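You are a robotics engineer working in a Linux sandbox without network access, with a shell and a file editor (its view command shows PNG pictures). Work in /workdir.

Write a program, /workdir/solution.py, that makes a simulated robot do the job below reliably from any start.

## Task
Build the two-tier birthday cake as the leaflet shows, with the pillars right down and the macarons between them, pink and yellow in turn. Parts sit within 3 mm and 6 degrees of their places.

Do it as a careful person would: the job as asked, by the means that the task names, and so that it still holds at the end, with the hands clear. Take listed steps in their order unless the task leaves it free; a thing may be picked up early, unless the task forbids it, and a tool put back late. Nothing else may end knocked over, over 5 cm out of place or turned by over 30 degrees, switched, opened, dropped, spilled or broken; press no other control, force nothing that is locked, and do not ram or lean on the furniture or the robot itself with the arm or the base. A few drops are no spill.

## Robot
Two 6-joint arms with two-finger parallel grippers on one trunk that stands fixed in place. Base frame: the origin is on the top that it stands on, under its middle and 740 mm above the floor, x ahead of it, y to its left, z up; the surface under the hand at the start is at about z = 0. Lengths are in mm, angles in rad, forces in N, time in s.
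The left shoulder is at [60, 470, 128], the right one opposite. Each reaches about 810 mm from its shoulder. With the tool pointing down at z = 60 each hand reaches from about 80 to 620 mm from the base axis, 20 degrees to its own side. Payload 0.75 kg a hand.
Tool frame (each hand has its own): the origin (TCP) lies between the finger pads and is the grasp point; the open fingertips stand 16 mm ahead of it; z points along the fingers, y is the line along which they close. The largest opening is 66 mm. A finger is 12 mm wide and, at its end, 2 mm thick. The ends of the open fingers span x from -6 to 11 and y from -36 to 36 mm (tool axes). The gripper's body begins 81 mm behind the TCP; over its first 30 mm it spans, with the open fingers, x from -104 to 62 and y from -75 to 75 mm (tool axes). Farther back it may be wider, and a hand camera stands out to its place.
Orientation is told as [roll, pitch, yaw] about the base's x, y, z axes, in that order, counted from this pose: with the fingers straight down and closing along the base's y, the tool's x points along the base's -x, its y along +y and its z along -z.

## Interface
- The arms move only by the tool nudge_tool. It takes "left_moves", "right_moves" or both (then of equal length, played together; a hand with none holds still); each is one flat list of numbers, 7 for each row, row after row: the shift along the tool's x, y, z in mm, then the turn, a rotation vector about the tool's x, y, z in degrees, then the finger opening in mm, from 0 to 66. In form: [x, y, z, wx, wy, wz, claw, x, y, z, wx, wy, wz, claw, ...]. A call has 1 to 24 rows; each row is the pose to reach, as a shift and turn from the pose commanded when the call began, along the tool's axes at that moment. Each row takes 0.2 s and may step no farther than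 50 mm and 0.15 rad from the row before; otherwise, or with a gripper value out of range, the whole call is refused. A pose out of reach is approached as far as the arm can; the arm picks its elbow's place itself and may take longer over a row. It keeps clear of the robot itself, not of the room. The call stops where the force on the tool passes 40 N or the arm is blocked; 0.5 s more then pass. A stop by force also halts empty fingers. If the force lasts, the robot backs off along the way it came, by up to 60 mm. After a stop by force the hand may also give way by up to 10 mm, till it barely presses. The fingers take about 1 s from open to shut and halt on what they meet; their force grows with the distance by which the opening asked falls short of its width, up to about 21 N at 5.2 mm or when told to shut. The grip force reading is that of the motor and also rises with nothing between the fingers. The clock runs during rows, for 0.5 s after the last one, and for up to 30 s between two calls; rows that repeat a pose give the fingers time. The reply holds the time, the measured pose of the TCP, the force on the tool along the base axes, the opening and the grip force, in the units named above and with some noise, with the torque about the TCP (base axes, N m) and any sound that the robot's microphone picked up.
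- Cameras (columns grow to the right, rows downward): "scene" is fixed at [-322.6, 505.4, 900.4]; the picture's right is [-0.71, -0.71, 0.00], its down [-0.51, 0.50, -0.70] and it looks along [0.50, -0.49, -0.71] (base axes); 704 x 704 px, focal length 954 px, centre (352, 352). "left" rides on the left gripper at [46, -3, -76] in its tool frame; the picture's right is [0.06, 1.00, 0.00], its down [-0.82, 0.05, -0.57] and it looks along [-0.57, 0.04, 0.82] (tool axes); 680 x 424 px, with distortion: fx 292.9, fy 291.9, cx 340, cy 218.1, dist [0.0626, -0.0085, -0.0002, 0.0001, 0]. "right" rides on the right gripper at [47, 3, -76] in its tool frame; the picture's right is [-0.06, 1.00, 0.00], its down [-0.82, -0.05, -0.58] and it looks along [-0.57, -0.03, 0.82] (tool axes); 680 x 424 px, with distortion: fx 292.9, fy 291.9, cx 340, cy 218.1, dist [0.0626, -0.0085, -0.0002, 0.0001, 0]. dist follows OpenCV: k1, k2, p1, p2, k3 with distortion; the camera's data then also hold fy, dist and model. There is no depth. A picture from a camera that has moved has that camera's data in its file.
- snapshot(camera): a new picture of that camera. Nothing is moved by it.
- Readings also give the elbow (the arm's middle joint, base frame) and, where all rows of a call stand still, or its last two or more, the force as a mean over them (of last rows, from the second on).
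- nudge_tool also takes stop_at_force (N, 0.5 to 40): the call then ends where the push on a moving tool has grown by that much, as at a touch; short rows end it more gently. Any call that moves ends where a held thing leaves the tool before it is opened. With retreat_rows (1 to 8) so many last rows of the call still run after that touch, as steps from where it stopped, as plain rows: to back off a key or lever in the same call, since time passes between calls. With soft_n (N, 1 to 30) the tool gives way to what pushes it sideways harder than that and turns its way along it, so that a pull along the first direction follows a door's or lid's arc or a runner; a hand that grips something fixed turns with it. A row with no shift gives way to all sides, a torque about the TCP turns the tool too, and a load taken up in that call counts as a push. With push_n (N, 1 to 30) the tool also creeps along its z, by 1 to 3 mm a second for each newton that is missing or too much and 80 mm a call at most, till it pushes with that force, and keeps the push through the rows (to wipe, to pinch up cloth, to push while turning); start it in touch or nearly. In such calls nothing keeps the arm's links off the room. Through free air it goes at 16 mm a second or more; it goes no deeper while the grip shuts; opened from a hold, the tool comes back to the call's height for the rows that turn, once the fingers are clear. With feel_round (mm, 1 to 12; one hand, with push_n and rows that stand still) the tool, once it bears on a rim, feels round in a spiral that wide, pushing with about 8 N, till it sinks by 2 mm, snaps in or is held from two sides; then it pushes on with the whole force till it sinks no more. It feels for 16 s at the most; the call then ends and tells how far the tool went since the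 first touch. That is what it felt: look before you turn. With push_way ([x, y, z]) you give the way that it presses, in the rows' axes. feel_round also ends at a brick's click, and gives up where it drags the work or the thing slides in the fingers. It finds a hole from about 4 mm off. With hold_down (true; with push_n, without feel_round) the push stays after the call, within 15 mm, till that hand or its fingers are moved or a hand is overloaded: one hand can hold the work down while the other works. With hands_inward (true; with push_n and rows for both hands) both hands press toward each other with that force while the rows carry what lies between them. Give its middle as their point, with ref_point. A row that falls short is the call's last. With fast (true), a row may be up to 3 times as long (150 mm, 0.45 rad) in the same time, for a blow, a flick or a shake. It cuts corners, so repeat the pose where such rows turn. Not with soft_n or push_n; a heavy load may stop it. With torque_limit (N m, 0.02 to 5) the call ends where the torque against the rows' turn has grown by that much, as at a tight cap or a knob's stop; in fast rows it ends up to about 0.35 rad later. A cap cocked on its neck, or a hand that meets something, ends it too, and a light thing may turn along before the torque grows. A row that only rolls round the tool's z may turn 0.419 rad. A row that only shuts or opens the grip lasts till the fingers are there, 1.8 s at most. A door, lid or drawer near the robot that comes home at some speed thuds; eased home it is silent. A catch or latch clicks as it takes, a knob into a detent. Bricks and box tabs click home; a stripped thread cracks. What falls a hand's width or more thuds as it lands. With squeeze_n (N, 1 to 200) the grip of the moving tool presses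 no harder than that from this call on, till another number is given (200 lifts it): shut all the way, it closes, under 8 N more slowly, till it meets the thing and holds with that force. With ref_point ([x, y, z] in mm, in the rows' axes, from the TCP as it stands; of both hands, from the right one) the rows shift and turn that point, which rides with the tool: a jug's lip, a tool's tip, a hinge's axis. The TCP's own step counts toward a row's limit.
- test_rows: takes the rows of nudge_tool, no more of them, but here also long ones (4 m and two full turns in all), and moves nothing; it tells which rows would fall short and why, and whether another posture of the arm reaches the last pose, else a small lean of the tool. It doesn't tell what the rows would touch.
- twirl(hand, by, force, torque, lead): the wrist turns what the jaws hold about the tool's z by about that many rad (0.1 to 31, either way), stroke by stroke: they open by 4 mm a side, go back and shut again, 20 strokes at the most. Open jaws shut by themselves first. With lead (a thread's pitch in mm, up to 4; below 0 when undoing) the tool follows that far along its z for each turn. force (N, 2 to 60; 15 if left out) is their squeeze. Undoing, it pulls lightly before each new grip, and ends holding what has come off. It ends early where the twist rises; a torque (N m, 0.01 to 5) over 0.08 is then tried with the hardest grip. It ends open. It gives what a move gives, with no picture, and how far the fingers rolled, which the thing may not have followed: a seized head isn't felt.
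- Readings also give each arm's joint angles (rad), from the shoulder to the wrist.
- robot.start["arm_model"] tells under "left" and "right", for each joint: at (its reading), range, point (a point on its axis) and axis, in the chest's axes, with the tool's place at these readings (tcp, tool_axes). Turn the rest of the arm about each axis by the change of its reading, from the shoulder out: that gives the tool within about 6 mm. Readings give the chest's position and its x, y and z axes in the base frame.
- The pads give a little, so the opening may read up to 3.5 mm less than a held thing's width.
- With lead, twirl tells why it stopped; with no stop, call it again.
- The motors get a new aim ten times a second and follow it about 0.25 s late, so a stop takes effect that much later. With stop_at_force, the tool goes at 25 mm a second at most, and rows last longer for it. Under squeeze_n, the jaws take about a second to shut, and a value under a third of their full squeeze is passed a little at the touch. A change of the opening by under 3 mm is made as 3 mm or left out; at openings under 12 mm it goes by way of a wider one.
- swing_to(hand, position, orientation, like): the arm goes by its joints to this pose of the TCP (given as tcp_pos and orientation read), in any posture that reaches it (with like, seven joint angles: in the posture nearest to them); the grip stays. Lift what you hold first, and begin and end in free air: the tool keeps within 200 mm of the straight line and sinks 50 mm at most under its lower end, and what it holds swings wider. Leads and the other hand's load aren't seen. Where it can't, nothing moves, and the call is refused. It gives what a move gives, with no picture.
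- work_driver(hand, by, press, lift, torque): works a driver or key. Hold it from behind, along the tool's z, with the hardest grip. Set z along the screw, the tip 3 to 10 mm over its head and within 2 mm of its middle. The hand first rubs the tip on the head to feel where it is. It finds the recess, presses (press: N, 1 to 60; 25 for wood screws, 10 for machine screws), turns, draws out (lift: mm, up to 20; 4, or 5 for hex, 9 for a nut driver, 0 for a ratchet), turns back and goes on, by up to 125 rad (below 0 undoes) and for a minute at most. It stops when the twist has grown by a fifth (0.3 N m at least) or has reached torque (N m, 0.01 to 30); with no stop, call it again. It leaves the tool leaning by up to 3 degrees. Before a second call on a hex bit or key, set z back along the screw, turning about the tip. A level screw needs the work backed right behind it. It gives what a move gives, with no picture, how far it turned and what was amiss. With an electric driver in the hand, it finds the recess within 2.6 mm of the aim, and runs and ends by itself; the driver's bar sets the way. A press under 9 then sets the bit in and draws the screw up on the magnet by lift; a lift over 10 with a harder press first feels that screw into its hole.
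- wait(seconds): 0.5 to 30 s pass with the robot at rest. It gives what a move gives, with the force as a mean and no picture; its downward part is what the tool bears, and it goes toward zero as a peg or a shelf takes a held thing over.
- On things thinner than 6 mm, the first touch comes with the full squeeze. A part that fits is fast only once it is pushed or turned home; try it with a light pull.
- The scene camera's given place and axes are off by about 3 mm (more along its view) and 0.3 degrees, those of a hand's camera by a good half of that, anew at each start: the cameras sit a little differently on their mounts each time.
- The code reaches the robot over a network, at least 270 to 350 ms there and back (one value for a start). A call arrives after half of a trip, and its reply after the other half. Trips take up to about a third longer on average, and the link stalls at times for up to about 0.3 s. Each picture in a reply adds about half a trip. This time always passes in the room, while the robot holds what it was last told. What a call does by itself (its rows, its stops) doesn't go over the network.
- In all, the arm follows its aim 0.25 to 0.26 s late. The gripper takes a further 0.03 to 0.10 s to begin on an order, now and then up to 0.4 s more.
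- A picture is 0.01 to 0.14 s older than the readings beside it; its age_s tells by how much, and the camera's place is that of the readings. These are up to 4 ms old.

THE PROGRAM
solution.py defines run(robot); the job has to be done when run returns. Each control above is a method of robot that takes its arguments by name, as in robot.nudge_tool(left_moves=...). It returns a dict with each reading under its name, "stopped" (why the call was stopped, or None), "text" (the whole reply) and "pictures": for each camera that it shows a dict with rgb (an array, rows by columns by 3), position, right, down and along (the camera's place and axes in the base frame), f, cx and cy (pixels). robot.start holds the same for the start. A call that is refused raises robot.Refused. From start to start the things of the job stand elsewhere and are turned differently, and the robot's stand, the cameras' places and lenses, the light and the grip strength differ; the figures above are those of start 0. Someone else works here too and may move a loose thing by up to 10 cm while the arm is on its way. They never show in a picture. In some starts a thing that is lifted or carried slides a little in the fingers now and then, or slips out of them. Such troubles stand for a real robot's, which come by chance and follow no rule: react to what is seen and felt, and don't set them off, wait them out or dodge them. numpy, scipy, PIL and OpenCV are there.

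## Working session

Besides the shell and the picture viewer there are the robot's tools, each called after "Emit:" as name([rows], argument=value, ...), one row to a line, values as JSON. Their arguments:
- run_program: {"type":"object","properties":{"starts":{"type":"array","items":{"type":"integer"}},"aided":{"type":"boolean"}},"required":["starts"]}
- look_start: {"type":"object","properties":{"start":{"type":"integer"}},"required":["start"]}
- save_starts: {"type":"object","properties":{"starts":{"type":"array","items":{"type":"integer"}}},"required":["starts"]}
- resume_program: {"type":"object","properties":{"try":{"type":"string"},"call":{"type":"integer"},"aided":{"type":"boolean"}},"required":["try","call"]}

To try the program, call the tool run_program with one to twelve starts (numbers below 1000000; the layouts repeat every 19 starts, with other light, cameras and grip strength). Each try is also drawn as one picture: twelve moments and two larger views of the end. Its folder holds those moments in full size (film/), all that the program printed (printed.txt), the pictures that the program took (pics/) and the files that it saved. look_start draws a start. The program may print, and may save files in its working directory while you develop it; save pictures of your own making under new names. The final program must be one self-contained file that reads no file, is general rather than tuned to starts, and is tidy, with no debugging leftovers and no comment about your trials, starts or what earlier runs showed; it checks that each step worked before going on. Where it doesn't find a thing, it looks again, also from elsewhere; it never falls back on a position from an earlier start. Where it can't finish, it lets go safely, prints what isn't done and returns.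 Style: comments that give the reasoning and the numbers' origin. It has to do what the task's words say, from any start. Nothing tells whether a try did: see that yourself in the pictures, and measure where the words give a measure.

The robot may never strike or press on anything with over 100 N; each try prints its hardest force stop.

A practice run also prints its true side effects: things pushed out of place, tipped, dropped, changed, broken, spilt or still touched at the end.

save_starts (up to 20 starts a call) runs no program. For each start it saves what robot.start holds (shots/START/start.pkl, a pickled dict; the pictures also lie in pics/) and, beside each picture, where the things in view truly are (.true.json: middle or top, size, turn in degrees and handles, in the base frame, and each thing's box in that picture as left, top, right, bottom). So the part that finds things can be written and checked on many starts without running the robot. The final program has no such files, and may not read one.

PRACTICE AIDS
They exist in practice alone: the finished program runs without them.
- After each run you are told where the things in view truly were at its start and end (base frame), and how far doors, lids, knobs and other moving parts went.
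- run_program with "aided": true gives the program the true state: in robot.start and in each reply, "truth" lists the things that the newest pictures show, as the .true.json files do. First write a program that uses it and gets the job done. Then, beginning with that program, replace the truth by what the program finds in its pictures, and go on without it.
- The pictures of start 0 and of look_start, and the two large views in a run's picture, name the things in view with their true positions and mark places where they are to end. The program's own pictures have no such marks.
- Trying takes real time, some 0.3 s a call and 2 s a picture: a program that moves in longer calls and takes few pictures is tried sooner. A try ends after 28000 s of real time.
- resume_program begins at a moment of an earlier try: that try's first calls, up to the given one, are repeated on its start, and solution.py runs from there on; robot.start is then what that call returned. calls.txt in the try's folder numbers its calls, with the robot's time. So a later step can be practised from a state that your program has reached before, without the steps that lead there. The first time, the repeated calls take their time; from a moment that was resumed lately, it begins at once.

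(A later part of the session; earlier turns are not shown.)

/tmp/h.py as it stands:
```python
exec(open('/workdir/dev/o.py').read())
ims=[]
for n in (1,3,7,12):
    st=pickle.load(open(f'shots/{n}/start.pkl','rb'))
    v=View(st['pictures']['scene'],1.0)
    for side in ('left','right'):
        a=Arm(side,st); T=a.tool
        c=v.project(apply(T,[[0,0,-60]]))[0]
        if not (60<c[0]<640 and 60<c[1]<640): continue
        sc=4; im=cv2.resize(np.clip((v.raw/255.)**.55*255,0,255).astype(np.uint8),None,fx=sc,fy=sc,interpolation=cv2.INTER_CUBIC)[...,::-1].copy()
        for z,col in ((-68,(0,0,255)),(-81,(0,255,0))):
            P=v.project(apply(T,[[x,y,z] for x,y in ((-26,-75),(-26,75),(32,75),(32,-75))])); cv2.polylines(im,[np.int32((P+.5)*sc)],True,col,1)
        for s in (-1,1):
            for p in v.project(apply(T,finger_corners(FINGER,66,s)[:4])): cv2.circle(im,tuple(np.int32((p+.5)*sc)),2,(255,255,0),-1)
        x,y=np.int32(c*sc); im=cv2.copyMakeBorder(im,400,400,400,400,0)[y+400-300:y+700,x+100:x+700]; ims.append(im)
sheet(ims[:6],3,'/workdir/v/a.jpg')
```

```bash
cd /workdir && cat src/55_* src/60_*
```

```text
# ------------------------------------------------------------------------------------------------
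# Choosing how to hold a part. A grip is the tool's pose in the part's frame.
# ------------------------------------------------------------------------------------------------

HOVER = 14.0          # a part stays this far over its seat's rim while its pose is measured
STAND_OFF = 45.0      # the fingers come in, and go out, along their own line for this way
LOOK_OFF = 100.0      # from this far back they pass over anything that may have been put there
PLAY = 10.0           # how much wider than a part the fingers open next to other things
RIM_IN_HAND = np.array([PAD[0], 0, -2.4])      # 19 mm deep: the upper finger ends 4.6 mm from the cake
OPEN_FOR_PLATE, OFF_THE_PLATE = 27.0, 26.0
ENOUGH_GAP = 10.0     # more clearance than this earns a grip nothing more


def pinch(point, axes):
    return pose(point - axes @ PAD, axes)


def rod_grips(shape):
    """Where the fingers meet nothing but the stretch of the rod that they hold."""
    room = Room([Thing(shape, pose(1000 * UP))])
    grips = [pinch(UP * height, tool_axes(np.radians(spin), np.radians(lean)))
             for height in shape.holds for spin in ((0, 90, 81, 99, 72, 108) if shape is STAR else (0,))
             for lean in (-90, -75, -60, -45, 0, 15, 30, 45, 58, 67, 75, 82, 90, 105)]
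    return [grip for grip in grips if room.gap(moved(shifted(grip, 1000 * UP), hand_balls(shape.width + 4))) > 1.2]


def lowest_finger(tool):
    return min(apply(tool, finger_corners(FINGER_ROOM[:1], 20, side))[:, 2].min() for side in (-1, 1))


def macaron_grips():
    """The fingers' ends at the lower shell, 5 mm up, so that they stay off the cake."""
    grips = [pinch(UP * 12, tool_axes(0, np.radians(lean))) for lean in (-20, 0, 15, 30, 42)]
    return [backed(grip, (5 - lowest_finger(grip)) / -grip[2, 2]) for grip in grips]


def plate_grips():
    """From the side, between two sockets: one finger under the plate, the other on its rim.

    The tier is soft. Pinching the upright rim would bear its weight on a lever of a few mm and crush
    it; this way the lever is the depth of the grip, and the fingers press with about 7 N.
    """
    grips = []
    for way, roll in itertools.product(np.radians((0, -15, 15)), (1, -1)):
        ahead = heading(way)
        axes = np.transpose([roll * np.cross(UP, ahead), roll * UP, ahead])
        grips.append(pose(UP * RIM_TOP / 2 - ahead * (PLATE_RADIUS - RIM / 2) - axes @ RIM_IN_HAND, axes))
    return grips


def lifting(level):
    """The tool's poses that take the plate off its ring, for the level pose that would hold it there.

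    Held level, the hand's rail would be in the work top. So it starts dipped, and comes level as it
    rises; the rim rolls 2 mm deeper into the fingers meanwhile. The fingers shut 1.5 mm above the
    rim's middle, so that the lower one meets the plate first and the upper one cannot tip it.
    """
    rim, across = apply(level, RIM_IN_HAND), np.cross(UP, level[:3, 2])
    tools = []
    for rise, dip in ((0, 20), (6, 17), (12, 13), (18, 9), (26, 5), (40, 0)):
        axes = turn(across * np.radians(dip)) @ level[:3, :3]
        tools.append(pose(rim + UP * (rise + 1.5) - axes @ (RIM_IN_HAND + [0, 0, 1.75]), axes))
    return tools


def level_way(start, goal):
    """Corners that lead up, across and down."""
    height = max(start[2, 3], goal[2, 3]) + 12
    return [shifted(tool, UP * (height - tool[2, 3])) for tool in (start, goal)] + [goal]


def grips_of(shape):
    return rod_grips(shape) if shape in RODS else plate_grips() if shape is TIER else macaron_grips()


def spun(shape, frame):
    """The frames in which the part is the same as in this one."""
    return [frame @ pose(axes=about_z(spin)) for spin in np.radians(range(0, 360, shape.spin))]


def nearest(frames, frame):
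    return max(frames, key=lambda other: np.trace(other[:3, :3].T @ frame[:3, :3]))


def is_lying(frame):
    return frame[2, 2] < 0.5


def firmness(shape, grip):
    """A part is steered best when it is held low, and seen by the hand's camera at a small lean."""
    lean = np.arctan2(-grip[2, 0], -grip[2, 2])
    if shape in RODS:
        return -1.5 * abs(lean - 0.5) - 0.02 * (apply(grip, PAD)[2] - shape.spike)
    return -2 * abs(lean - 0.1)


def ease(arm, room, stations):
    """How well an arm fits at (tool pose, opening) stations: their least clearance, less its strain."""
    postures = []
    for tool, _ in stations:
        postures.append(arm.posture(tool))
        if postures[-1] is None or np.abs(postures[-1] - postures[-2:][0]).max() > 1.0:
            return -np.inf
    gap = ENOUGH_GAP
    for angles, (_, opening) in zip(postures, stations):
        gap = min(gap, room.gap(arm_balls(arm, angles, opening)))
        if gap < 1.0:
            return -np.inf
    # Small moves come out coarse near the straight wrist, and with the wrist rolled far round.
    first = postures[0]
    return gap - 6 * max(0.0, 0.7 - min(angles[4] for angles in postures)) - 0.5 * abs(first[3]) - 0.2 * abs(first[5])


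def taking(thing, grip):
    """The tool's pose for a grip, drawn back where the fingers would go into what the part lies on."""
    tool, level = thing.frame() @ grip, CAKE_TOP * (getattr(thing.holder, "shape", None) is CAKE)
    return backed(tool, max(0.0, level + 0.5 - lowest_finger(tool)) / max(-tool[2, 2], 0.3))


def raised(tool):
    """Fingers that are meant to come near to what a part lies on are judged higher up."""
    return shifted(tool, 7 * UP)


def best_pick(arm, room, thing, grip):
    """The ease and the tool's pose of the best way round to take a part with this grip."""
    shape, choices = thing.shape, []
    for frame in spun(shape, np.eye(4)):
        tool, wide = taking(thing, frame @ grip), shape.width + PLAY
        stations = [(backed(tool, STAND_OFF), wide), (backed(tool, LOOK_OFF), wide)]
        if is_lying(thing.frame()):
            if abs(tool[2, 1]) < 0.34 and tool[2, 2] < -0.6:
                choices.append((ease(arm, room, [(raised(tool), wide)] + stations) + 4 * tool[2, 2] ** 2 - 8 * abs(tool[2, 1]) - 4, tool))
        else:
            stations = [(tool if shape.spike else raised(tool), wide), (shifted(tool, UP * (shape.spike + 20)), shape.width)] + stations
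            choices.append((ease(arm, room, stations), tool))
    return best(choices)


def best_setting(arm, room, shape, seat, grip):
    """The ease and the part's pose of the best way round to set it down with this grip."""
    choices = []
    for frame in spun(shape, seat):
        tool, rise, wide = frame @ grip, shape.spike + HOVER, shape.width + PLAY
        stations = [(tool if shape.spike else raised(tool), wide), (shifted(tool, UP * rise), shape.width + 2),
                    (backed(tool, STAND_OFF), wide), (shifted(tool, UP * (rise + 7) / 2), shape.width + 2)]
        choices.append((ease(arm, room, stations), frame))
    return best(choices)


def best_carrying(arm, room, frame, seat):
    """The ease and the grip with which an arm best takes the tier from this pose to its seat."""
    choices = []
    for grip in plate_grips():
        for start in spun(TIER, frame):
            lift, end = lifting(start @ grip), nearest(spun(TIER, seat), start) @ grip
            high, over, _ = level_way(lift[-1], shifted(end, UP * (TIER.spike + HOVER)))
            tools = [backed(lift[0], LOOK_OFF), lift[0], lift[-1], *(between(high, over, k / 4) for k in range(5)),
                     end, backed(end, OFF_THE_PLATE)]
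            score = ease(arm, room, [(tool, OPEN_FOR_PLATE) for tool in tools]) - 4 * abs(grip[1, 2])
            choices.append((score, inverse(frame) @ start @ grip))
    return best(choices)


# ------------------------------------------------------------------------------------------------
# Finding things. The pictures are cast onto levels above the work top: a thing shows where its
# colour, from all sides, fills its footprint and not the surroundings. Its outline then confirms it.
# ------------------------------------------------------------------------------------------------

CELL = 3.0
CELLS = np.stack(np.meshgrid(np.arange(-90, 780, CELL), np.arange(-660, 661, CELL), [0.0], indexing="ij"), -1)[:, :, 0]
SURROUND = 12.0


def chart(views, kind, height):
    """How much each cell of a level looks like a kind of thing, on average over the views that show it."""
    total, count = 0, 0
    for view in views:
        pixels = view.project(CELLS + UP * height)
        seen = view.shows(pixels)
        total, count = total + seen * likeness(kind, view.sample(pixels)), count + seen
    return (total / np.maximum(count, 1.5)).astype(np.float32)


def stencil(bodies):
    """Weights around the origin: together one on the bodies' footprint, and minus one around it."""
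    middle = int((max(np.abs(corners[:, :2]).max() for corners in bodies) + 2 * SURROUND) / CELL)
    inside = np.zeros((2 * middle + 1,) * 2, np.uint8)
    for corners in bodies:
        cv2.fillConvexPoly(inside, cv2.convexHull(np.int32((corners[:, 1::-1] / CELL + middle) * 16)), 1, shift=4)
    away = cv2.distanceTransform(1 - inside, cv2.DIST_L2, 3) * CELL
    around = (away > CELL) & (away <= CELL + SURROUND)
    return np.float32(inside / inside.sum() - around / around.sum())


def candidates(views, pieces, spin, near=None):
    """The poses on the work top in which these pieces show best, the best first.

    The pieces are the same again after `spin` degrees; `near` is a place and how far from it to look.
    """
    groups = {}
    for kind, corners in pieces:
        groups.setdefault(kind, []).append(corners)
    charts = {kind: chart(views, kind, np.vstack(bodies)[:, 2].mean()) for kind, bodies in groups.items()}
    yaws = np.radians(np.arange(-spin / 2, spin / 2, 7.5))
    scores = np.array([sum(cv2.filter2D(charts[kind], -1, stencil([corners @ about_z(yaw).T for corners in bodies]),
                                        borderType=cv2.BORDER_REPLICATE) for kind, bodies in groups.items()) for yaw in yaws])
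    score, poses = scores.max(axis=0) / len(groups), []
    if near:
        score[np.linalg.norm((CELLS - near[0])[..., :2], axis=2) > near[1]] = 0
    top = score.max()
    while len(poses) < 6 and score.max() > max(0.05, 0.4 * top):
        cell = np.unravel_index(score.argmax(), score.shape)
        poses.append(pose(CELLS[cell], about_z(yaws[scores[:, cell[0], cell[1]].argmax()])))
        dbg('   cand', CELLS[cell][:2], round(float(np.degrees(bearing(poses[-1][:3, 0])))), '%.2f' % score[cell])
        score[np.linalg.norm(CELLS - CELLS[cell], axis=2) < 20] = 0
    return poses


# A hand's outlooks on its own side: x, y, yaw (degrees) and lean. They are above anything that may
# stand on the work top, and each spot of it lies in at least three of the ten pictures.
OUTLOOKS = ((100, 250, 0, 0.0), (300, 220, -15, 0.05), (330, 150, -165, 0.05), (250, 230, -90, 0.1), (260, 460, -90, 0.1))
OUTLOOK_HEIGHT = 315.0
# Of a thing's outline some 80 % is found where it truly is, and under a third where it is not.
BORNE_OUT, SURELY = 0.42, 0.72
NOWHERE = pose([5000, 0, 0])


def on_top(thing, shift, spin=0.0):
    """Doubts where a thing stands, but not how high or how upright."""
    return thing.doubt([shift, shift, 0, 0, 0, spin])


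def resting(shape):
    """The pose in which a loose thing rests on a level, over the origin."""
    if shape in RODS:
        tip, end = shape.lying
        return pose([-shape.long / 2, 0, tip], turn([0, np.pi / 2 + (tip - end) / shape.long, 0]) @ about_z(np.pi / 2))
    return pose(UP * RISER_TOP * (shape is TIER))


class Finder(Scene):
    """Keeps the stock of things. Those that are known to be somewhere are in `things` too."""

    def __init__(self, robot):
        super().__init__(robot)
        self.cake, self.tier, self.riser = (Thing(shape, NOWHERE) for shape in (CAKE, TIER, RISER))
        self.stock = [self.cake, Thing(LEAFLET, NOWHERE), self.tier]
        for shape in BLOCKS:
            block = Thing(shape, NOWHERE)
            self.stock += [block] + [Thing(shape.rod, NOWHERE @ pose([slot, 0, ROD_FOOT]), block) for slot in shape.slots]
        self.stock += [Thing(shape, NOWHERE) for shape in (STAR, *MACARONS.values(), *MACARONS.values())]
        self.surveys = 0

    def riders(self, base):
        return [thing for thing in self.stock if thing.holder is base]

    def survey(self):
        """Pictures of the whole work top; each survey takes them from somewhat other places."""
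        views = []
        shift, twist = 30 * heading(2.4 * self.surveys) * min(self.surveys, 1), 15 * np.sin(2.0 * self.surveys)
        self.surveys += 1
        for arm in self.arms:
            side = np.sign(arm.shoulder[1])
            for x, y, yaw, lean in OUTLOOKS:
                axes = tool_axes(side * np.radians(yaw + twist), lean)
                if self.try_travel(arm, pose(shift + [x, side * y, OUTLOOK_HEIGHT], axes)):
                    views.append(self.look(arm))
            self.rest(arm)
        return views

    def test(self, views, thing, shift, reaches):
        """Fits a thing and what rides on it, whatever earlier tests did to the views. Returns how well they agree."""
        group = [thing] + [rider for rider in self.riders(thing) if rider in self.things or thing not in self.things]
        for view in views:
            view.error.value[:] = 0
        on_top(thing, shift, 0.01 * shift * (thing.shape.spin > 15 or is_lying(thing.frame())))
        tally = self.match(views, group, reaches)
        # What is known and hidden is taken to be still there.
        scores = [agreement(tally, member, BORNE_OUT * (member in self.things)) for member in group]
        dbg('      test', thing.shape.name, thing.place, '%.0f' % np.degrees(bearing(thing.frame()[:3, 0])), np.round(scores, 2))
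        return (scores[0] + np.mean(scores)) / 2

    def sightings(self, views, thing):
        """Where a thing may be: on the work top, or a small part on the large cake. Poses and holders."""
        shape, rest = thing.shape, resting(thing.shape)
        marks = shape.marks + [(rod.pieces[0][0], apply(rod.local, rod.pieces[0][1]))
                               for rod in self.riders(thing) if shape in BLOCKS]
        places = [(None, rest, shape.whereabouts)]
        if shape in RODS or shape in MACARONS.values():
            places.append((self.cake, shifted(rest, UP * CAKE_TOP), (self.cake.place, 96)))
        for base, rest, near in places:
            others = [other for other in self.things if other is not base and thing not in other.holders]
            pieces = [(kind, apply(rest, corners)) for kind, corners in marks]
            for frame in candidates([view.without(others) for view in views], pieces, 360 if shape in RODS else shape.spin, near):
                yield frame @ rest, base

    def take_stock(self, views):
        """Checks that each thing is where it was, and seeks it if that is in doubt."""
        for thing in self.stock:
            if thing.holder is not None and thing.holder not in self.things:
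                continue        # it is in a hand, or will be found with its holder
            found, before = NONE, thing.frame()
            if thing in self.things or thing.holder:
                # A part in its seat is far more likely there than anywhere else, and was measured better from near.
                score = self.test(views, thing, 3, (8, 4, 2)) + 0.25 * (thing.holder is not None)
                found = (score, (before if thing.holder else thing.frame(), thing.holder))
            self.things = [other for other in self.things if other is not thing]
            squash = thing.error.value[6]
            for frame, base in self.sightings(views, thing) if found[0] < SURELY else ():
                thing.put(frame, base)
                score = self.test(views, thing, 8, (16, 8, 4, 2))
                # Of the turns that look alike, it keeps the one nearest to what it had.
                found = best([found, (score, (nearest(spun(thing.shape, thing.frame()), before), base))])
                if found[0] >= SURELY:
                    break
            if found[0] > BORNE_OUT:
                thing.put(*found[1], squash)
                self.things.append(thing)
            else:
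                dbg('   LOST', thing.shape.name, found[0])
                thing.put(NOWHERE)
        if self.tier in self.things and self.tier.holder is None:
            self.riser.put(shifted(self.tier.frame(), -UP * RISER_TOP))
            self.things = list(dict.fromkeys(self.things + [self.riser]))

    def learn_fingers(self, view):
        """The fingers' ends are in each picture; they tell how the camera sits against them."""
        arm, view = view.arm, view.without([])
        view.blocked[:] = 0
        ends = Shape("fingers", [("black", finger_corners(FINGER, view.gap, side)) for side in (-1, 1)], [])
        fingers = Thing(ends, arm.tool, arm).doubt([0.3, 0.05, 0.3, 0, 0, 0], arm.tool[:3, :3])
        fit([view], [fingers], (10, 6, 3, 2), [arm.calibration])

    def balance(self, arm, views):
        """Most of what a survey sees in front of the robot is the grey work top."""
        cells = CELLS[50:190:4, 90:350:4]
        colours = [view.sample(view.project(cells), np.float32(view.raw))[view.shows(view.project(cells))] for view in views]
        arm.gain = 128 / np.median(np.vstack(colours), axis=0)
        for view in views:
            view.balance(arm.gain)

    def circle(self, target, slants, distances):
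        """Views of a point by both arms, at these (swing, tilt) from each shoulder's way to it and from above."""
        views = []
        for arm, (swing, tilt) in itertools.product(self.arms, slants):
            self.rest(self.other(arm))
            wanted = heading(bearing(target - arm.shoulder) + swing) * np.sin(tilt) - UP * np.cos(tilt)
            if self.post(arm, target, lambda sight: 12 * sight @ wanted, distances):
                views.append(self.look(arm))
        return views

    def get_bearings(self):
        """Finds the things, and with them how far the arms truly are from their readings.

        At first the pictures are off by centimetres, and only the large blue cake cannot be mistaken.
        """
        views = self.survey()
        for arm in self.arms:
            own = [view for view in views if view.arm is arm]
            if not own:
                raise Trouble(f"the {arm.side} hand cannot look around")
            arm.calibration = Unknown(USUAL_CALIBRATION, CALIBRATION_SPREAD)
            self.balance(arm, own)
            self.learn_fingers(own[0])
        calibrations = [arm.calibration for arm in self.arms]
        beliefs = [calibration.cov for calibration in calibrations]
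        glaze = Shape("glaze", CAKE.pieces[:1], [])
        blue = [on_top(Thing(glaze, frame), 20) for frame in candidates(views, glaze.pieces, 7)[:1]]
        if not blue or agreement(fit(views, blue, (36, 24, 14, 8, 5, 3), calibrations), *blue) < BORNE_OUT:
            raise Trouble("the large cake is not to be seen")
        self.take_stock(views)
        if self.cake not in self.things:
            raise Trouble("the large cake is not to be seen")
        slants = (0, 0.8), (-1.2, 0.6), (1.2, 0.6), (0, 0.3), (0.6, 0.5), (-0.6, 1.0)
        views += self.circle(self.cake.place + UP * (CAKE_TOP + 5), slants, (230, 280))
        for calibration, cov in zip(calibrations, beliefs):
            calibration.cov = cov
        things = [thing for thing in self.things if thing.pieces and thing.shape is not LEAFLET]
        for thing in things:
            on_top(thing, *((0.5,) if thing.holder else (10, 0.1 * (thing.shape.spin > 15))))
        self.match(views, things, (16, 10, 6, 4, 2), calibrations)
        dbg('bearings', record(self, views, things), np.sqrt(np.mean([v.error.value ** 2 for v in views], 0)) * [1, 1, 1, 57, 57, 57])
        self.take_stock(views)
```

```bash
cd /workdir && cat src/70_*
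```

```text
# ------------------------------------------------------------------------------------------------
# Handling
# ------------------------------------------------------------------------------------------------

# How far a part may sit from where it was gripped (mm and rad, in the tool's axes), and from where it
# was seen to have slipped to. The pads centre it in y.
AS_GRIPPED = np.array([0.6, 0.5, 0.6, 0.01, 0.01, 0.01])
AS_SLIPPED = np.array([2.5, 0.6, 2.5, 0.02, 0.06, 0.02])
WIDE_VIEW = (290, 340, 400)      # from this far a camera has all of a cake in its picture
NEAR_VIEW = (150, 190, 240, 300)
# N of squeeze. Cake and macarons dent from 7 N on, and the limit is passed by a newton or two.
SQUEEZES = {TIER: 5.0, **dict.fromkeys(MACARONS.values(), 4.0), **dict.fromkeys(RODS, 200.0)}
LEAST_GAP = 0.35        # of a held part's width; pads and soft parts give, and the opening is read at the tips
CARRIED_SQUASH = 0.19   # the tier is this much lower while it hangs in the fingers, and springs back
# Guesses at how a part has slipped: its slide (mm), its swing (rad), and the odds of that.
SLIPS = ((0, 0, 0.85), (10, 0, 0.85), *((slide, swing, 0.7) for slide in (0, 10) for swing in (-0.3, 0.3)))
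MOST_DROOP = 10.0       # degrees; to make up for more, the hand would have to reach into the macarons


def in_hand(arm, local, spread):
    """Expects the held part at this pose in the tool's frame, but for a slide on the pads and a turn about them."""
    thing = arm.held
    thing.put(arm.tool @ local, arm, thing.error.value[6])
    thing.doubt(spread + np.eye(6)[3] * 0.05 * (thing.shape is TIER), arm.tool[:3, :3], apply(inverse(local), PAD))
    # It sinks most easily along itself, and the star can roll about its stick.
    thing.error.cov[2, 2] += 1.0
    thing.error.cov[5, 5] += 0.04 ** 2 * (thing.shape is STAR)
    return thing


def mismatch(thing, frame, seat):
    """How far a part's pose is from its seat: its middle sideways and upward in mm, and its turn in degrees."""
    offset, middle = inverse(seat) @ frame, UP * thing.shape.long / 2
    shift = apply(offset, middle) - middle
    twist = wrap(np.degrees(bearing(offset[:3, 0])), thing.shape.spin) if thing.shape.spin > 15 else 0
    return length(shift[:2]), shift[2], np.hypot(np.degrees(np.arccos(min(offset[2, 2], 1))), twist)


def seat_on(base, seat):
    """A seat's pose in the base frame; it sinks with its base's squash."""
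    return shifted(base.frame() @ seat, -UP * base.error.value[6] * (TIER_TOP - 8))


class Handler(Finder):
    """Takes parts and sets them down, looking at each step."""

    lift = None       # the tool's poses with which the tier was last lifted

    def choose_pick(self, things, seat, least=-np.inf, gone=()):
        """The part, the arm and the tool's pose that serve best to fill a seat, if their score is over `least`."""
        shape = things[0].shape
        grips = sorted(grips_of(shape), key=lambda grip: -firmness(shape, grip))
        room, rooms = self.room([*things, *gone]), {thing: self.room([thing, *gone]) for thing in things}
        found = (least, None)
        near, far = sorted(self.arms, key=lambda arm: length(arm.shoulder - things[0].place))
        for (arm, detour), grip in itertools.product(((near, 0), (far, 2)), grips):
            merit = firmness(shape, grip) - detour
            if found[0] < ENOUGH_GAP - 1.5 + merit:
                setting = best_setting(arm, room, shape, seat, grip)[0]
                for thing in things if setting + merit > found[0] else ():
                    picking, tool = best_pick(arm, rooms[thing], thing, grip)
                    found = best([found, (min(setting, picking) + merit, (thing, arm, tool))])
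        return found if found[1] else NONE

    def watch(self, arm, tools, targets, distances):
        """Posts the other hand's camera where it sees the targets from across this hand's own view.

        This hand will go through these poses meanwhile; the first is the one to be seen best.
        Returns the arms whose cameras see the work.
        """
        helper, targets = self.other(arm), np.atleast_2d(targets)
        busy = [arm.solve(tool, arm.angles) for tool in tools]
        own = heading(bearing(targets.mean(axis=0) - apply(tools[0], arm.camera[:3, 3])))
        helper.opening = WIDE_OPEN
        if self.post(helper, targets, lambda sight: 2 * abs(np.cross(sight, own)[2]) - 2 * abs(sight[2] + 0.6), distances, busy):
            return [arm, helper]
        dbg('   NO HELPER')
        return [arm]

    # Taking and letting go

    def close_in(self, arm, thing, grip, ways, eyes):
        """Brings the open fingers around a part, with a look at it from each of these ways back."""
        for way in ways:
            self.move(arm, backed(taking(thing, grip), way))
            on_top(thing, 3.0, 0.03 * (thing.shape is TIER or is_lying(thing.frame())))
            views = [self.look(eye) for eye in eyes]
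            dbg('      close', record(self, views, [thing]))
            if agreement(self.measure(views, [thing]), thing) < BORNE_OUT:
                self.move(arm, backed(arm.tool, max(STAND_OFF - way, 1)))
                raise Trouble(f"the {thing.shape.name} is not where it was")
        tool = taking(thing, grip)
        self.move(arm, tool, step=8.0)
        miss = self.settle(arm, tool, PAD, sideways=1.2, upright=1.5, tries=4)
        dbg('   around', miss, self.robot.near(thing))
        if length(miss) > 3.5:
            self.move(arm, backed(tool, STAND_OFF))
            raise Trouble(f"the fingers do not get around the {thing.shape.name}")

    def holds(self, arm, shape):
        return LEAST_GAP * shape.width < arm.read_gap < shape.width + 4

    def shut_on(self, arm, thing):
        opening = arm.opening
        self.grip(arm, 0, squeeze_n=SQUEEZES[thing.shape])
        if not self.holds(arm, thing.shape):
            dbg('   shut at', arm.read_gap)
            self.grip(arm, opening)
            self.move(arm, backed(arm.tool, STAND_OFF), step=12.0)
            raise Trouble(f"the fingers did not get the {thing.shape.name}")
        # The pads have pushed it to their middle.
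        local = inverse(arm.tool) @ thing.frame()
        aside = apply(local, apply(inverse(local), PAD) * UP)[1]
        thing.put(arm.tool @ shifted(local, [0, -aside, 0]), arm)
        arm.held, arm.hold = thing, (thing.local, AS_GRIPPED)

    def let_go(self, arm, holder=None):
        """Opens the fingers and draws them back; the part stays with its new holder."""
        thing, arm.held = arm.held, None
        if thing.holder is arm:
            thing.put(thing.frame(), holder)
        self.grip(arm, thing.shape.width + PLAY)
        self.move(arm, backed(arm.tool, OFF_THE_PLATE if thing.shape is TIER else STAND_OFF), step=12.0)

    def note_slip(self, arm, views):
        """Tries whether the part fits the pictures clearly better at a clearly different spot in the fingers."""
        def trial(local, spread, reaches):
            tally = self.match(views, [in_hand(arm, local, spread)], reaches)
            for view in views:
                view.error.value = view.arm.bias.copy()
            count = sum(borne_out.sum() for _, borne_out in tally.values())
            return agreement(tally, thing), agreement(tally, thing) * np.sqrt(count)

        thing, (was, spread) = arm.held, arm.hold
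        hinge, down = np.eye(3)[0 if thing.shape is TIER else 1], -arm.tool[2, :3] * [1, 0, 1]
        share, score = trial(was, spread, (8, 4, 2))
        found, points = (score, arm.hold), thing_balls(thing.shape)[:, :3]
        sights = np.array([unit(point - arm.camera[:3, 3]) for point in apply(was, points)])
        for slide, swing, odds in SLIPS:
            if share < (0.6 if swing else 0.85):
                guess = pose(PAD + slide * down, turn(hinge * swing)) @ pose(-PAD) @ was
                seen, score = trial(guess, 2 * AS_SLIPPED, (24, 12, 4, 2))
                # A change along the line of sight hardly shows, and is too easily imagined.
                if np.linalg.norm(np.cross(apply(thing.local, points) - apply(was, points), sights), axis=1).mean() > 2.0:
                    share, found = max(share, seen), best([found, (odds * score, (thing.local, AS_SLIPPED))])
        dbg('      hyp', 'SLIPPED' * (found[1] is not arm.hold), '%.2f' % share)
        arm.hold = found[1]

    def gauge(self, arm, eyes, others=()):
        """Measures how a part sits in the fingers, along with other things that are in view."""
        thing, views = arm.held, [self.look(eye) for eye in eyes]
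        if not self.holds(arm, thing.shape):
            raise Trouble(f"the {thing.shape.name} has slipped out")
        dbg('      gauge', record(self, views, [thing, *others]), (was := arm.hold[0]) is None or '')
        # The hand's own camera tells a slip best; but it sees the tier only edge-on, and that keeps sinking.
        self.note_slip(arm, views if thing.shape is TIER else views[:1])
        tally = self.measure(views, [in_hand(arm, *arm.hold), *others])
        if thing.shape is TIER:
            arm.hold = (thing.local, AS_SLIPPED)
        dbg('      slip', apply(inverse(was) @ thing.local, apply(inverse(was), PAD)) - apply(inverse(was), PAD), np.degrees(turn_of(inverse(was) @ thing.local)), 'gap', arm.read_gap)
        if agreement(tally, thing) < 0.3:
            raise Trouble(f"the {thing.shape.name} is not to be seen in the fingers")
        return tally

    def pick(self, arm, thing, tool):
        shape, grip = thing.shape, inverse(thing.frame()) @ tool
        self.rest(self.other(arm))
        # The fingers open as wide as leaves them no less room outside than inside.
        room = self.room([thing])
        arm.opening = shape.width + max((18, 14, PLAY), key=lambda play: min(
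            play / 2, room.gap(moved(raised(tool), hand_balls(shape.width + play))) + 1))
        self.travel(arm, backed(tool, LOOK_OFF))
        self.close_in(arm, thing, grip, (LOOK_OFF, STAND_OFF, 14.0), [arm])
        rise = 12 if is_lying(thing.frame()) or not shape.spike else shape.spike + 14
        self.shut_on(arm, thing)
        if not self.move(arm, shifted(arm.tool, UP * rise), step=10.0):
            raise Trouble(f"the {shape.name} did not come up")
        self.gauge(arm, [arm])

    def pick_tier(self, seat):
        tier = self.tier
        if tier not in self.things or self.cake not in self.things:
            raise Trouble("a cake is not to be seen")
        room = self.room([tier])
        choices = [(best_carrying(arm, room, tier.frame(), seat), arm) for arm in self.arms]
        (_, grip), arm = max(choices, key=lambda choice: choice[0][0] - 0.005 * length(choice[1].shoulder - tier.place))
        if grip is None:
            raise Trouble("neither hand can bring the top tier to its place")
        dbg('PICK tier', arm.side, _, np.degrees(bearing((tier.frame() @ grip)[:3, 2])), grip[2, 1], 'call', self.robot.n, self.robot.t)
        lift = lifting(tier.frame() @ grip)
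        self.rest(self.other(arm))
        arm.opening = OPEN_FOR_PLATE
        self.travel(arm, backed(lift[0], 70))
        eyes = self.watch(arm, [lift[0], lift[-1]], tier.place + UP * 52, WIDE_VIEW)
        self.close_in(arm, tier, inverse(tier.frame()) @ lift[0], (70, 30), eyes)
        self.lift = lift = lifting(tier.frame() @ grip)
        self.shut_on(arm, tier)
        # The grip tightens only slowly as the weight comes on it, so the lift is slow and has a pause.
        # The rolling rim can be mistaken for a slip, which stops a call; the gauge below tells.
        for stages in (lift[1:3], lift[3:]):
            for _ in range(3):
                if self.move(arm, *[tool for tool in stages if tool[2, 3] > arm.tool[2, 3] or tool is stages[-1]], step=3.0):
                    break
            self.take(self.robot.wait(seconds=1.5))
        arm.hold = (inverse(grip), AS_SLIPPED)
        tier.put(arm.tool @ inverse(grip), arm, CARRIED_SQUASH)
        self.gauge(arm, eyes)
        droop = np.degrees(np.arccos(min(tier.frame()[2, 2], 1)))
        dbg('   held droop %.1f squash %.3f' % (droop, tier.error.value[6]), self.robot.near(tier))
        if droop > MOST_DROOP:
            self.put_back(arm)
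            raise Trouble("the top tier hung too far down")
        return arm

    def put_back(self, arm):
        """Undoes the tier's lift. The fingers open half way down, for rolling back would wring the plate."""
        stand = shifted(self.riser.frame(), UP * RISER_TOP)
        lift = [shifted(tool, (stand - self.lift[-1] @ self.tier.local)[:3, 3] * [1, 1, 0]) for tool in self.lift]
        self.move(arm, *level_way(arm.tool, lift[-1]), step=10.0)
        self.move(arm, *lift[-2:1:-1], step=4.0)
        arm.held = None
        self.tier.put(stand)
        self.grip(arm, 21)
        self.move(arm, *lift[1::-1], step=4.0)
        self.grip(arm, OPEN_FOR_PLATE)
        self.move(arm, backed(arm.tool, 70), step=8.0)

    # Setting down

    def lay_aside(self, arm):
        """Lowers a part onto a free spot of the work top, so that it does not fall when let go."""
        if arm.keeps_level:
            return self.put_back(arm)
        thing, side = arm.held, np.sign(arm.shoulder[1])
        room, found, balls = self.room(), NONE, thing_balls(thing.shape)
        for x, y, spin in itertools.product(range(120, 421, 30), range(80, 411, 30), range(-180, 180, 45)):
            tool = pose([x, side * y, 0], about_z(np.radians(spin)) @ arm.tool[:3, :3])
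            lowest = moved(tool, np.vstack([moved(thing.local, balls), hand_balls(thing.shape.width + PLAY)]))
            tool = shifted(tool, UP * (1 - (lowest[:, 2] - lowest[:, 3]).min()))
            around = room.distances(apply(tool @ thing.local, balls[:, :3])).min()
            if min(around, 110) > found[0]:
                fits = ease(arm, room, [(raised(tool), 40), (shifted(tool, 50 * UP), 40), (backed(tool, STAND_OFF), 40)])
                found = best([found, (min(around, 110) + fits - ENOUGH_GAP, tool)])
        if found is NONE:
            raise Trouble(f"there is no place to lay the {thing.shape.name} aside")
        self.travel(arm, shifted(found[1], 50 * UP))
        self.move(arm, found[1], step=5.0)
        self.let_go(arm)

    def set_down(self, arm, base, seat):
        """Puts the held part into its seat, which is a pose in the frame of the base."""
        thing = arm.held
        shape = thing.shape
        if shape is TIER:
            frame = nearest(spun(shape, seat_on(base, seat)), thing.frame())
        else:
            frame = best_setting(arm, self.room(), shape, seat_on(base, seat), inverse(thing.local))[1]
        seat = seat @ inverse(seat_on(base, seat)) @ frame

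        def tool_at(rise):
            return shifted(seat_on(base, seat), UP * rise) @ inverse(thing.local)

        def miss():
            marks = [rod.doubt([0.7, 0.7, 0.3, 0.01, 0.01, 0]) for rod in self.riders(base) if rod.shape in RODS]
            tally = self.gauge(arm, eyes, [on_top(base, 2.0, 0.01), *marks])
            if agreement(tally, base) < BORNE_OUT:
                raise Trouble(f"the {base.shape.name} is not where it was")
            dbg('   miss', np.round(mismatch(thing, thing.frame(), seat_on(base, seat)), 2), 'agree %.2f %.2f' % (agreement(tally, thing), agreement(tally, base)), self.robot.near(thing))
            return mismatch(thing, thing.frame(), seat_on(base, seat))

        if shape is TIER:
            self.rest(self.other(arm), priority=False)
            if not self.move(arm, *level_way(arm.tool, tool_at(shape.spike + HOVER)), step=10.0):
                raise Trouble(f"the {arm.side} arm was held up on its way")
        else:
            self.travel(arm, tool_at(shape.spike + HOVER))
        rim = apply(frame, UP * shape.spike)
        if shape in RODS:
            targets = rim + np.outer([2, 7, 12], UP)
        else:
            targets = rim + (ring(60, 25, 8) if shape is TIER else ring(18, 12, 12))
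        tools = [tool_at(shape.spike + 3), tool_at(0), backed(tool_at(0), STAND_OFF)]
        eyes = self.watch(arm, tools, targets, WIDE_VIEW if shape is TIER else NEAR_VIEW)
        miss()
        # Each small move ends a little differently, so what is not good enough is tried again.
        for attempt in range(8):
            over = tool_at(shape.spike + (3.5 if shape.spike else 2.5))
            self.move(arm, over, step=6.0)
            self.settle(arm, over, thing.local[:3, 3], tries=3)
            sideways, rise, angle = miss()
            tip = length((thing.place - seat_on(base, seat)[:3, 3])[:2]) if shape.spike else sideways
            if tip > 0.9 + 0.15 * attempt or angle > 2.0 + 0.2 * attempt:
                continue
            # The cake is never pressed: parts are let go just over their seat, and settle by their weight.
            if self.lower(arm, tool_at) if shape.spike else rise < 4.5:
                if shape is not TIER or miss()[1] < 3.5:
                    break
        else:
            raise Trouble(f"the {shape.name} could not be aimed at its place")
        self.let_go(arm, base)
        thing.put(nearest(spun(shape, seat_on(base, seat)), base.frame()), base, 0.02 * (shape is TIER))
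        self.check_seats([self.look(eye) for eye in eyes], base, [thing])

    def lower(self, arm, tool_at):
        """Goes down in stages. The arm is soft, so it lags where the part is held up; then it goes back."""
        spike = arm.held.shape.spike
        for rise in np.linspace(spike - 5, 1.0, int(spike / 20) + 2):
            free = self.move(arm, tool_at(rise), step=4.0)
            dbg('   lowered %.1f' % rise, arm.tool[:3, 3] - tool_at(rise)[:3, 3], arm.force, self.robot.near(arm.held))
            if not free or arm.tool[2, 3] - tool_at(rise)[2, 3] > 4.0:
                self.move(arm, tool_at(spike + 6), step=5.0)
                return False
        return True

    def check_seats(self, views, base, things):
        """Measures how parts sit in their base. One that is not there is no longer known."""
        for thing in things:
            thing.doubt([2, 2, 2, 0.04, 0.04, 0.06 * (thing.shape.spin > 15)], pivot=UP * thing.shape.spike)
        dbg('      check', record(self, views, [on_top(base, 1.5, 0.01), *things]))
        tally = self.measure(views, [on_top(base, 1.5, 0.01), *things])
        for thing in things:
            dbg('   seated', thing.shape.name, thing.local[:3, 3], np.degrees(turn_of(thing.local)), 'squash %.3f' % thing.error.value[6], 'agree %.2f %.2f' % (agreement(tally, thing), agreement(tally, base)), self.robot.near(thing))
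            if agreement(tally, thing, BORNE_OUT) < 0.3:
                raise Trouble(f"a {thing.shape.name} is not where it was put")
```

```bash
cd /workdir && cat src/80_* && cat dev/h.py dev/full.py
```

```text
# ------------------------------------------------------------------------------------------------
# The job
# ------------------------------------------------------------------------------------------------

SETBACKS = 14
STOPOVER = 5.0        # mm of clearance that it is worth to set a part down twice
# A part may be 3 mm and 6 degrees off. At first only two thirds of that is let pass, since the
# measuring errs too; a part that has been set more than once has to pass with more.
LEEWAYS = (0.66, 0.66, 0.8, 0.9, 1.0)


class Step:
    """One part of the leaflet's steps: what goes where on which cake."""

    def __init__(self, shape, base, place, spin=0.0):
        self.shape, self.base, self.seat = shape, base, pose(place - UP * shape.spike, about_z(spin))
        self.part, self.tries = None, 0

    @property
    def done(self):
        if self.part is None or self.part.holder is not self.base:
            return False
        sideways, rise, angle = mismatch(self.part, self.part.frame(), seat_on(self.base, self.seat))
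        leeway = LEEWAYS[min(self.tries, len(LEEWAYS) - 1)]
        # A part in a hole, or on the pillars, can only be right or far off; a macaron can lie anywhere.
        if self.shape.spike:
            return max(sideways, rise) < 5 and angle < 6 * max(leeway, self.shape is not STAR)
        return sideways < 3 * leeway and rise < 5 and angle < 6


class Builder(Handler):
    def __init__(self, robot):
        super().__init__(robot)
        self.steps, self.step = [], None
        self.setbacks = []       # the step at which each of them came

    def read_leaflet(self):
        """Pillars, macarons, top tier, star, candles. Of like parts the far ones go first, while the way is free."""
        def far_first(places, arm):
            return sorted(places, key=lambda place: -length(apply(self.cake.frame(), place) - arm.shoulder))

        steps = [Step(PILLAR, self.cake, hole) for hole in far_first(PILLAR_HOLES, self.left)]
        for place in far_first(ring(MACARON_RING, CAKE_TOP, 4), self.right):
            steps.append(Step(MACARONS["pink" if abs(place[1]) > 1 else "yellow"], self.cake, place))
        steps.append(Step(TIER, self.cake, UP * (CAKE_TOP - PILLAR.spike + PILLAR.long + TIER.spike)))
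        steps.append(Step(STAR, self.tier, STAR_HOLE, np.pi / 2))
        return steps + [Step(CANDLE, self.tier, CANDLE_HOLES[k]) for k in (0, 3, 1, 2)]

    def next_step(self):
        """The first that is not done. What is under the top tier is out of reach once that is on."""
        if any(arm.held for arm in self.arms):
            return self.step
        steps = [step for step in self.steps if step.base is self.tier or self.tier.holder is not self.cake]
        return next((step for step in steps if not step.done and step.tries <= len(LEEWAYS)), None)

    def stopovers(self, step):
        """Where a part can wait for another grip: the star turned in its hole, other parts in a free seat."""
        if step.shape is STAR:
            return [step.seat @ pose(axes=about_z(spin)) for spin in np.radians([90, 60, 120, 30, 150])]
        return [other.seat for other in self.steps if other.shape is step.shape and other is not step and not other.done]

    def plan(self, step):
        """The part, the arm, the tool's pose and the seat to go to: its own, or a stopover if that is much easier."""
        placed = [other.part for other in self.steps if other.done]
        parts = [thing for thing in self.things if thing.shape is step.shape and thing not in placed]
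        if not parts or step.base not in self.things:
            raise Trouble(f"a {step.shape.name} or its place is not to be seen")
        # A part that is on the cake but not in its place would be in the way.
        parts = [part for part in parts if part.holder is step.base] or parts
        score, choice = self.choose_pick(parts, seat_on(step.base, step.seat))
        found = (score, choice and (*choice, step.seat))
        for seat in self.stopovers(step):
            if found[0] < ENOUGH_GAP - 2 - STOPOVER:
                waiting = Thing(step.shape, seat_on(step.base, seat), step.base)
                onward = self.choose_pick([waiting], seat_on(step.base, step.seat), found[0] + STOPOVER, parts)[0]
                score, choice = self.choose_pick(parts, waiting.frame(), found[0] + STOPOVER) if onward > NONE[0] else NONE
                found = best([found, (min(score, onward) - STOPOVER, choice and (*choice, seat))])
        if found[1] is None:
            raise Trouble(f"neither hand can bring a {step.shape.name} to its place")
        dbg('   choice %.1f' % found[0], 'STOPOVER' * (found[1][3] is not step.seat))
        return found[1]

    def do(self, step):
        arm, seat = next((arm for arm in self.arms if arm.held), None), step.seat
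        if arm is None and step.shape is TIER:
            arm = self.pick_tier(seat_on(step.base, seat))
        elif arm is None:
            thing, arm, tool, seat = self.plan(step)
            dbg('PICK', thing.shape.name, arm.side, gname(inverse(thing.frame()) @ tool), 'call', self.robot.n, self.robot.t)
            self.pick(arm, thing, tool)
        if step.shape is not TIER:
            seats = (seat for seat in [seat, step.seat] + self.stopovers(step)
                     if best_setting(arm, self.room(), step.shape, seat_on(step.base, seat), inverse(arm.held.local)) is not NONE)
            seat = next(seats, None)
        if seat is None:
            self.lay_aside(arm)
            raise Trouble(f"the {step.shape.name} cannot be set down as it is held")
        for other in self.steps:
            other.part = arm.held if other is step else None if other.part is arm.held else other.part
        self.set_down(arm, step.base, seat)
        step.tries += 1

    def inspect(self, base):
        parts = [step.part for step in self.steps if step.base is base]
        top = base.place + UP * (CAKE_TOP + 60 if base is self.cake else TIER_TOP + 100)
        self.check_seats(self.circle(top, ((-0.8, 0.6), (0.8, 0.6)), (190, 240, 290)), base, [part for part in parts if part])

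    def work(self):
        """Does the steps in their order, with a look at all that is done before the top tier and at the end."""
        inspected = False
        while True:
            self.step = step = self.next_step()
            dbg('=== STEP', step and self.steps.index(step), 'call', self.robot.n, 't', self.robot.t, keep(self))
            if not inspected and (step is None or step.shape is TIER and self.tier.holder is None):
                self.inspect(self.tier if step is None else self.cake)
                inspected = True
            elif step is None:
                return
            else:
                self.do(step)
                inspected = False

    def recover(self):
        """After a setback: feels what the hands still hold, and looks at everything anew."""
        self.take(self.robot.wait(seconds=0.5))
        for arm in self.arms:
            if arm.held and arm.read_gap < LEAST_GAP * arm.held.shape.width:
                self.things.remove(arm.held)
                arm.held.put(NOWHERE)
                arm.held = None
        for arm in self.arms:
            if arm.held and self.setbacks.count(self.step) > 2:
                self.lay_aside(arm)
            if not arm.held:
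                self.rest(arm)
                arm.opening = WIDE_OPEN
        self.take_stock(self.survey())

    def build(self):
        while len(self.setbacks) < SETBACKS:
            try:
                if self.steps:
                    self.recover()
                else:
                    for arm in self.arms:
                        self.anchor(arm)
                    for arm in self.arms:
                        self.rest(arm)
                    self.get_bearings()
                    self.steps = self.read_leaflet()
                return self.work()
            except (Trouble, self.robot.Refused) as trouble:
                print(f"Setback: {trouble}")
                dbg('!!! SETBACK', trouble, 'call', self.robot.n, 't', self.robot.t)
                self.setbacks.append(self.step)

    def leave(self):
        """Lets go of what is still held, takes the hands away and tells what is not done."""
        for arm in self.arms:
            try:
                if arm.held:
                    self.lay_aside(arm)
                self.rest(arm)
            except (Trouble, self.robot.Refused) as trouble:
                print(f"The {arm.side} hand is not clear: {trouble}")
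        undone = [step.shape.name for step in self.steps if not step.done] if self.steps else ["everything"]
        print("Not done: " + ", ".join(undone) if undone else "The cake is built.")


def run(robot):
    builder = Builder(robot)
    builder.build()
    builder.leave()
# ---- dev harness ----
import pickle, time, traceback, os, re
COUNT={'white cake pillar':4,'red candle':4,'pink macaron':2,'yellow macaron':2}
PICS={}
np.set_printoptions(suppress=True,linewidth=220,precision=2)
def dbg(*a):
    with open('dbg.txt','a') as f: print(*a,file=f)
class Spy:
    """wraps robot: keeps all replies and truth"""
    def __init__(s,r): s.r=r; s.start=r.start; s.Refused=r.Refused; s.truth={}; s.all={}; s.hands={}; s.seen={}; s.log=[]; s.t=0; s.note(r.start); s.n=0
    def note(s,o):
        names={t['name'] for t in o.get('truth',[])}
        for n in names:
            new=[t for t in o['truth'] if t['name']==n]
            for t in new:
                old=s.all.setdefault(n,[]); c=np.array(t['centre'],float)
                near=min([length(c-u) for u in old] or [0])
                hands=min([length(c-h) for h in s.hands.values()] or [999])
                if near>3 and hands>75 and (len(old)>=COUNT.get(n,1)): dbg('   ~~MOVED',n,c,'by %.0f'%near,'call',getattr(s,'n',0))
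                if near>3 or not old: old.append(c)
            s.truth[n]=new
        for k in ('left','right'):
            if k+'_tcp_pos' in o: s.hands[k]=np.array(o[k+'_tcp_pos'])
        for l in o.get('text','').split('\n'):
            if l and not l.startswith(('time_s','left_','right_','chest','truth')):
                key=re.sub(r'[-\d.]+','#',l)[:60]
                if s.seen.get(key,0)<3: dbg('   ~~TEXT',getattr(s,'n',0),l[:300])
                s.seen[key]=s.seen.get(key,0)+1
        s.t=o.get('time_s',s.t)
    def near(s,thing):
        nm={'pillar':'white cake pillar','candle':'red candle','star':'gold star topper','top tier':'small white cake'}.get(thing.shape.name,thing.shape.name)
        T=s.truth.get(nm)
        if not T: return ''
        c=apply(thing.frame(),[0,0,getattr(thing.shape,'long',38 if nm[0]=='s' else 21)/2]); t=min(T,key=lambda t:length(np.array(t['centre'])-c))
        return 'TRUE %s tilt %s yaw %s est-true %s'%(t['centre'],t['tilt'],t['yaw'],np.round(c-t['centre'],1))
    def __getattr__(s,n):
        f=getattr(s.r,n)
        def g(**k):
            o=f(**k); s.note(o); s.n+=1; s.last=o
            if n=='snapshot':
                rgb=o['pictures'][k['camera']]['rgb']; nm='p%04d.png'%s.n; cv2.imwrite(nm,rgb[...,::-1],[16,1]); PICS[id(rgb)]=(nm,rgb)
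                while len(PICS)>40: PICS.pop(next(iter(PICS)))
            return o
        return g
def eye(arm,target,dist,yaw,lean,pixel=(340,130)):
    ax=tool_axes(yaw,lean); cam=arm.camera
    ray=cam[:3,:3]@unit([(pixel[0]-340)/292,(pixel[1]-218)/292,1])
    return pose(np.array(target)-ax@(cam[:3,3]+ray*dist),ax)
def rep(B,arm,goal,tag):
    T=arm.tool
    dbg('%-10s %s t%.1f miss'%(tag,arm.side[0],B.robot.t),T[:3,3]-goal[:3,3],np.degrees(turn_of(T[:3,:3]@goal[:3,:3].T)),'dq',(arm.angles-arm.solve(goal,arm.angles))*1e3,'q',arm.angles,'F',arm.force,'gap',arm.gap)
def table_gain(view):
    px=view.raw[:130].reshape(-1,3).astype(float)
    return px
def dump(obj,name):
    class P(pickle.Pickler):
        def persistent_id(s,o):
            if isinstance(o,type) and globals().get(o.__name__) is o and o.__module__==Unknown.__module__: return o.__name__
            if isinstance(o,Spy): return 'None'
            if isinstance(o,np.ndarray) and id(o) in PICS: return 'pic:'+PICS[id(o)][0]
            if isinstance(o,np.ndarray) and o.dtype==np.float32 and o.ndim==3 and o.shape[0]==424: return 'None'
            if isinstance(o,np.ndarray) and o.dtype==np.uint8 and o.shape==(424,680): return ('mask',cv2.imencode('.png',o)[1].tobytes())
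            if isinstance(o,Shape) and SHAPES.get(o.name) is o: return 'shape:'+o.name
            if type(o).__name__=='Robot': return 'None'
    with open(name,'wb') as f: P(f).dump(obj)
def load(name):
    class U(pickle.Unpickler):
        def persistent_load(s,n):
            if isinstance(n,tuple): return cv2.imdecode(np.frombuffer(n[1],np.uint8),0)
            if n.startswith('pic:'): return cv2.imread(os.path.dirname(name)+'/'+n[4:])[...,::-1].copy()
            return SHAPES.get(n[6:]) if n.startswith("shape:") else globals().get(n)
    with open(name,'rb') as f: return U(f).load()

SHAPES={s.name:s for s in [*globals().values(),*MACARONS.values()] if isinstance(s,Shape)}
LOG=[]
_fit=fit
_measure=Scene.measure
def _logged(S,views,things,*a,**k):
    ta=_measure(S,views,things,*a,**k)
    try:
        ims=[]; room=Room(list(dict.fromkeys(S.things+things)))
        for v in views if SAVE_FITS else []:
            im=np.clip(v.rgb,0,255).astype(np.uint8)[...,::-1].copy(); im=cv2.resize(im,None,fx=1.5,fy=1.5,interpolation=cv2.INTER_CUBIC)
            for t in things:
                fr=t.drawn(views); pts,nr,num=outline(v,t.pieces,fr)
                if len(pts): ok=room.in_sight(v.camera[:3,3],apply(fr,pts),t); pts,nr,num=pts[ok],nr[ok],num[ok]
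                if not len(pts): continue
                px=v.project(apply(fr,pts)); e,g=seek_edges(v,px,nr,np.array([t.pieces[n][0] for n in num]),2)
                for p,q,ok in zip(px,e,g): cv2.circle(im,tuple(int(u) for u in np.round((p+.5)*1.5-.5)),1,(0,255,0) if ok and np.linalg.norm(p-q)<1.3 else (0,0,255),-1)
            cs,_=cv2.findContours(cv2.resize(v.blocked,im.shape[1::-1],interpolation=cv2.INTER_NEAREST),cv2.RETR_LIST,cv2.CHAIN_APPROX_SIMPLE); cv2.drawContours(im,cs,-1,(255,255,0),1)
            ims.append(im)
        if ims:
            LOG.append(0); cv2.imwrite('fit%03d.jpg'%len(LOG),np.hstack(ims),[1,80]); dbg('      fit%03d'%len(LOG),' '.join('%s %.2f'%(t.shape.name,agreement(ta,t)) for t in things))
    except Exception: dbg(traceback.format_exc())
    return ta
Scene.measure=_logged
SAVE_FITS=True
T0=time.time()
def keep(S):
    dump(S,'st%03d.pkl'%S.robot.n); return 'real %.0f cpu %.0f'%(time.time()-T0,time.process_time())

RECS=[]
def record(S,views,things):
    RECS.append(0); nm='rec%03d.pkl'%len(RECS); dump((S,views,things,dict(S.robot.truth)),nm); return nm

def gname(g):
    p=apply(g,PAD); h=g[:2,1]
    return 'h%.0f/%.0f%s'%(p[2],np.degrees(np.arctan2(-g[2,0],-g[2,2])),'s' if abs(h[0])>.9 else '')
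SETBACKS=4
def run(robot):
    R=Spy(robot); S=Builder(R)
    try: S.build(); S.leave()
    except Exception: dbg(traceback.format_exc()); print(traceback.format_exc()[-500:])
    dbg('END call',R.n,'t',R.t,keep(S))
```

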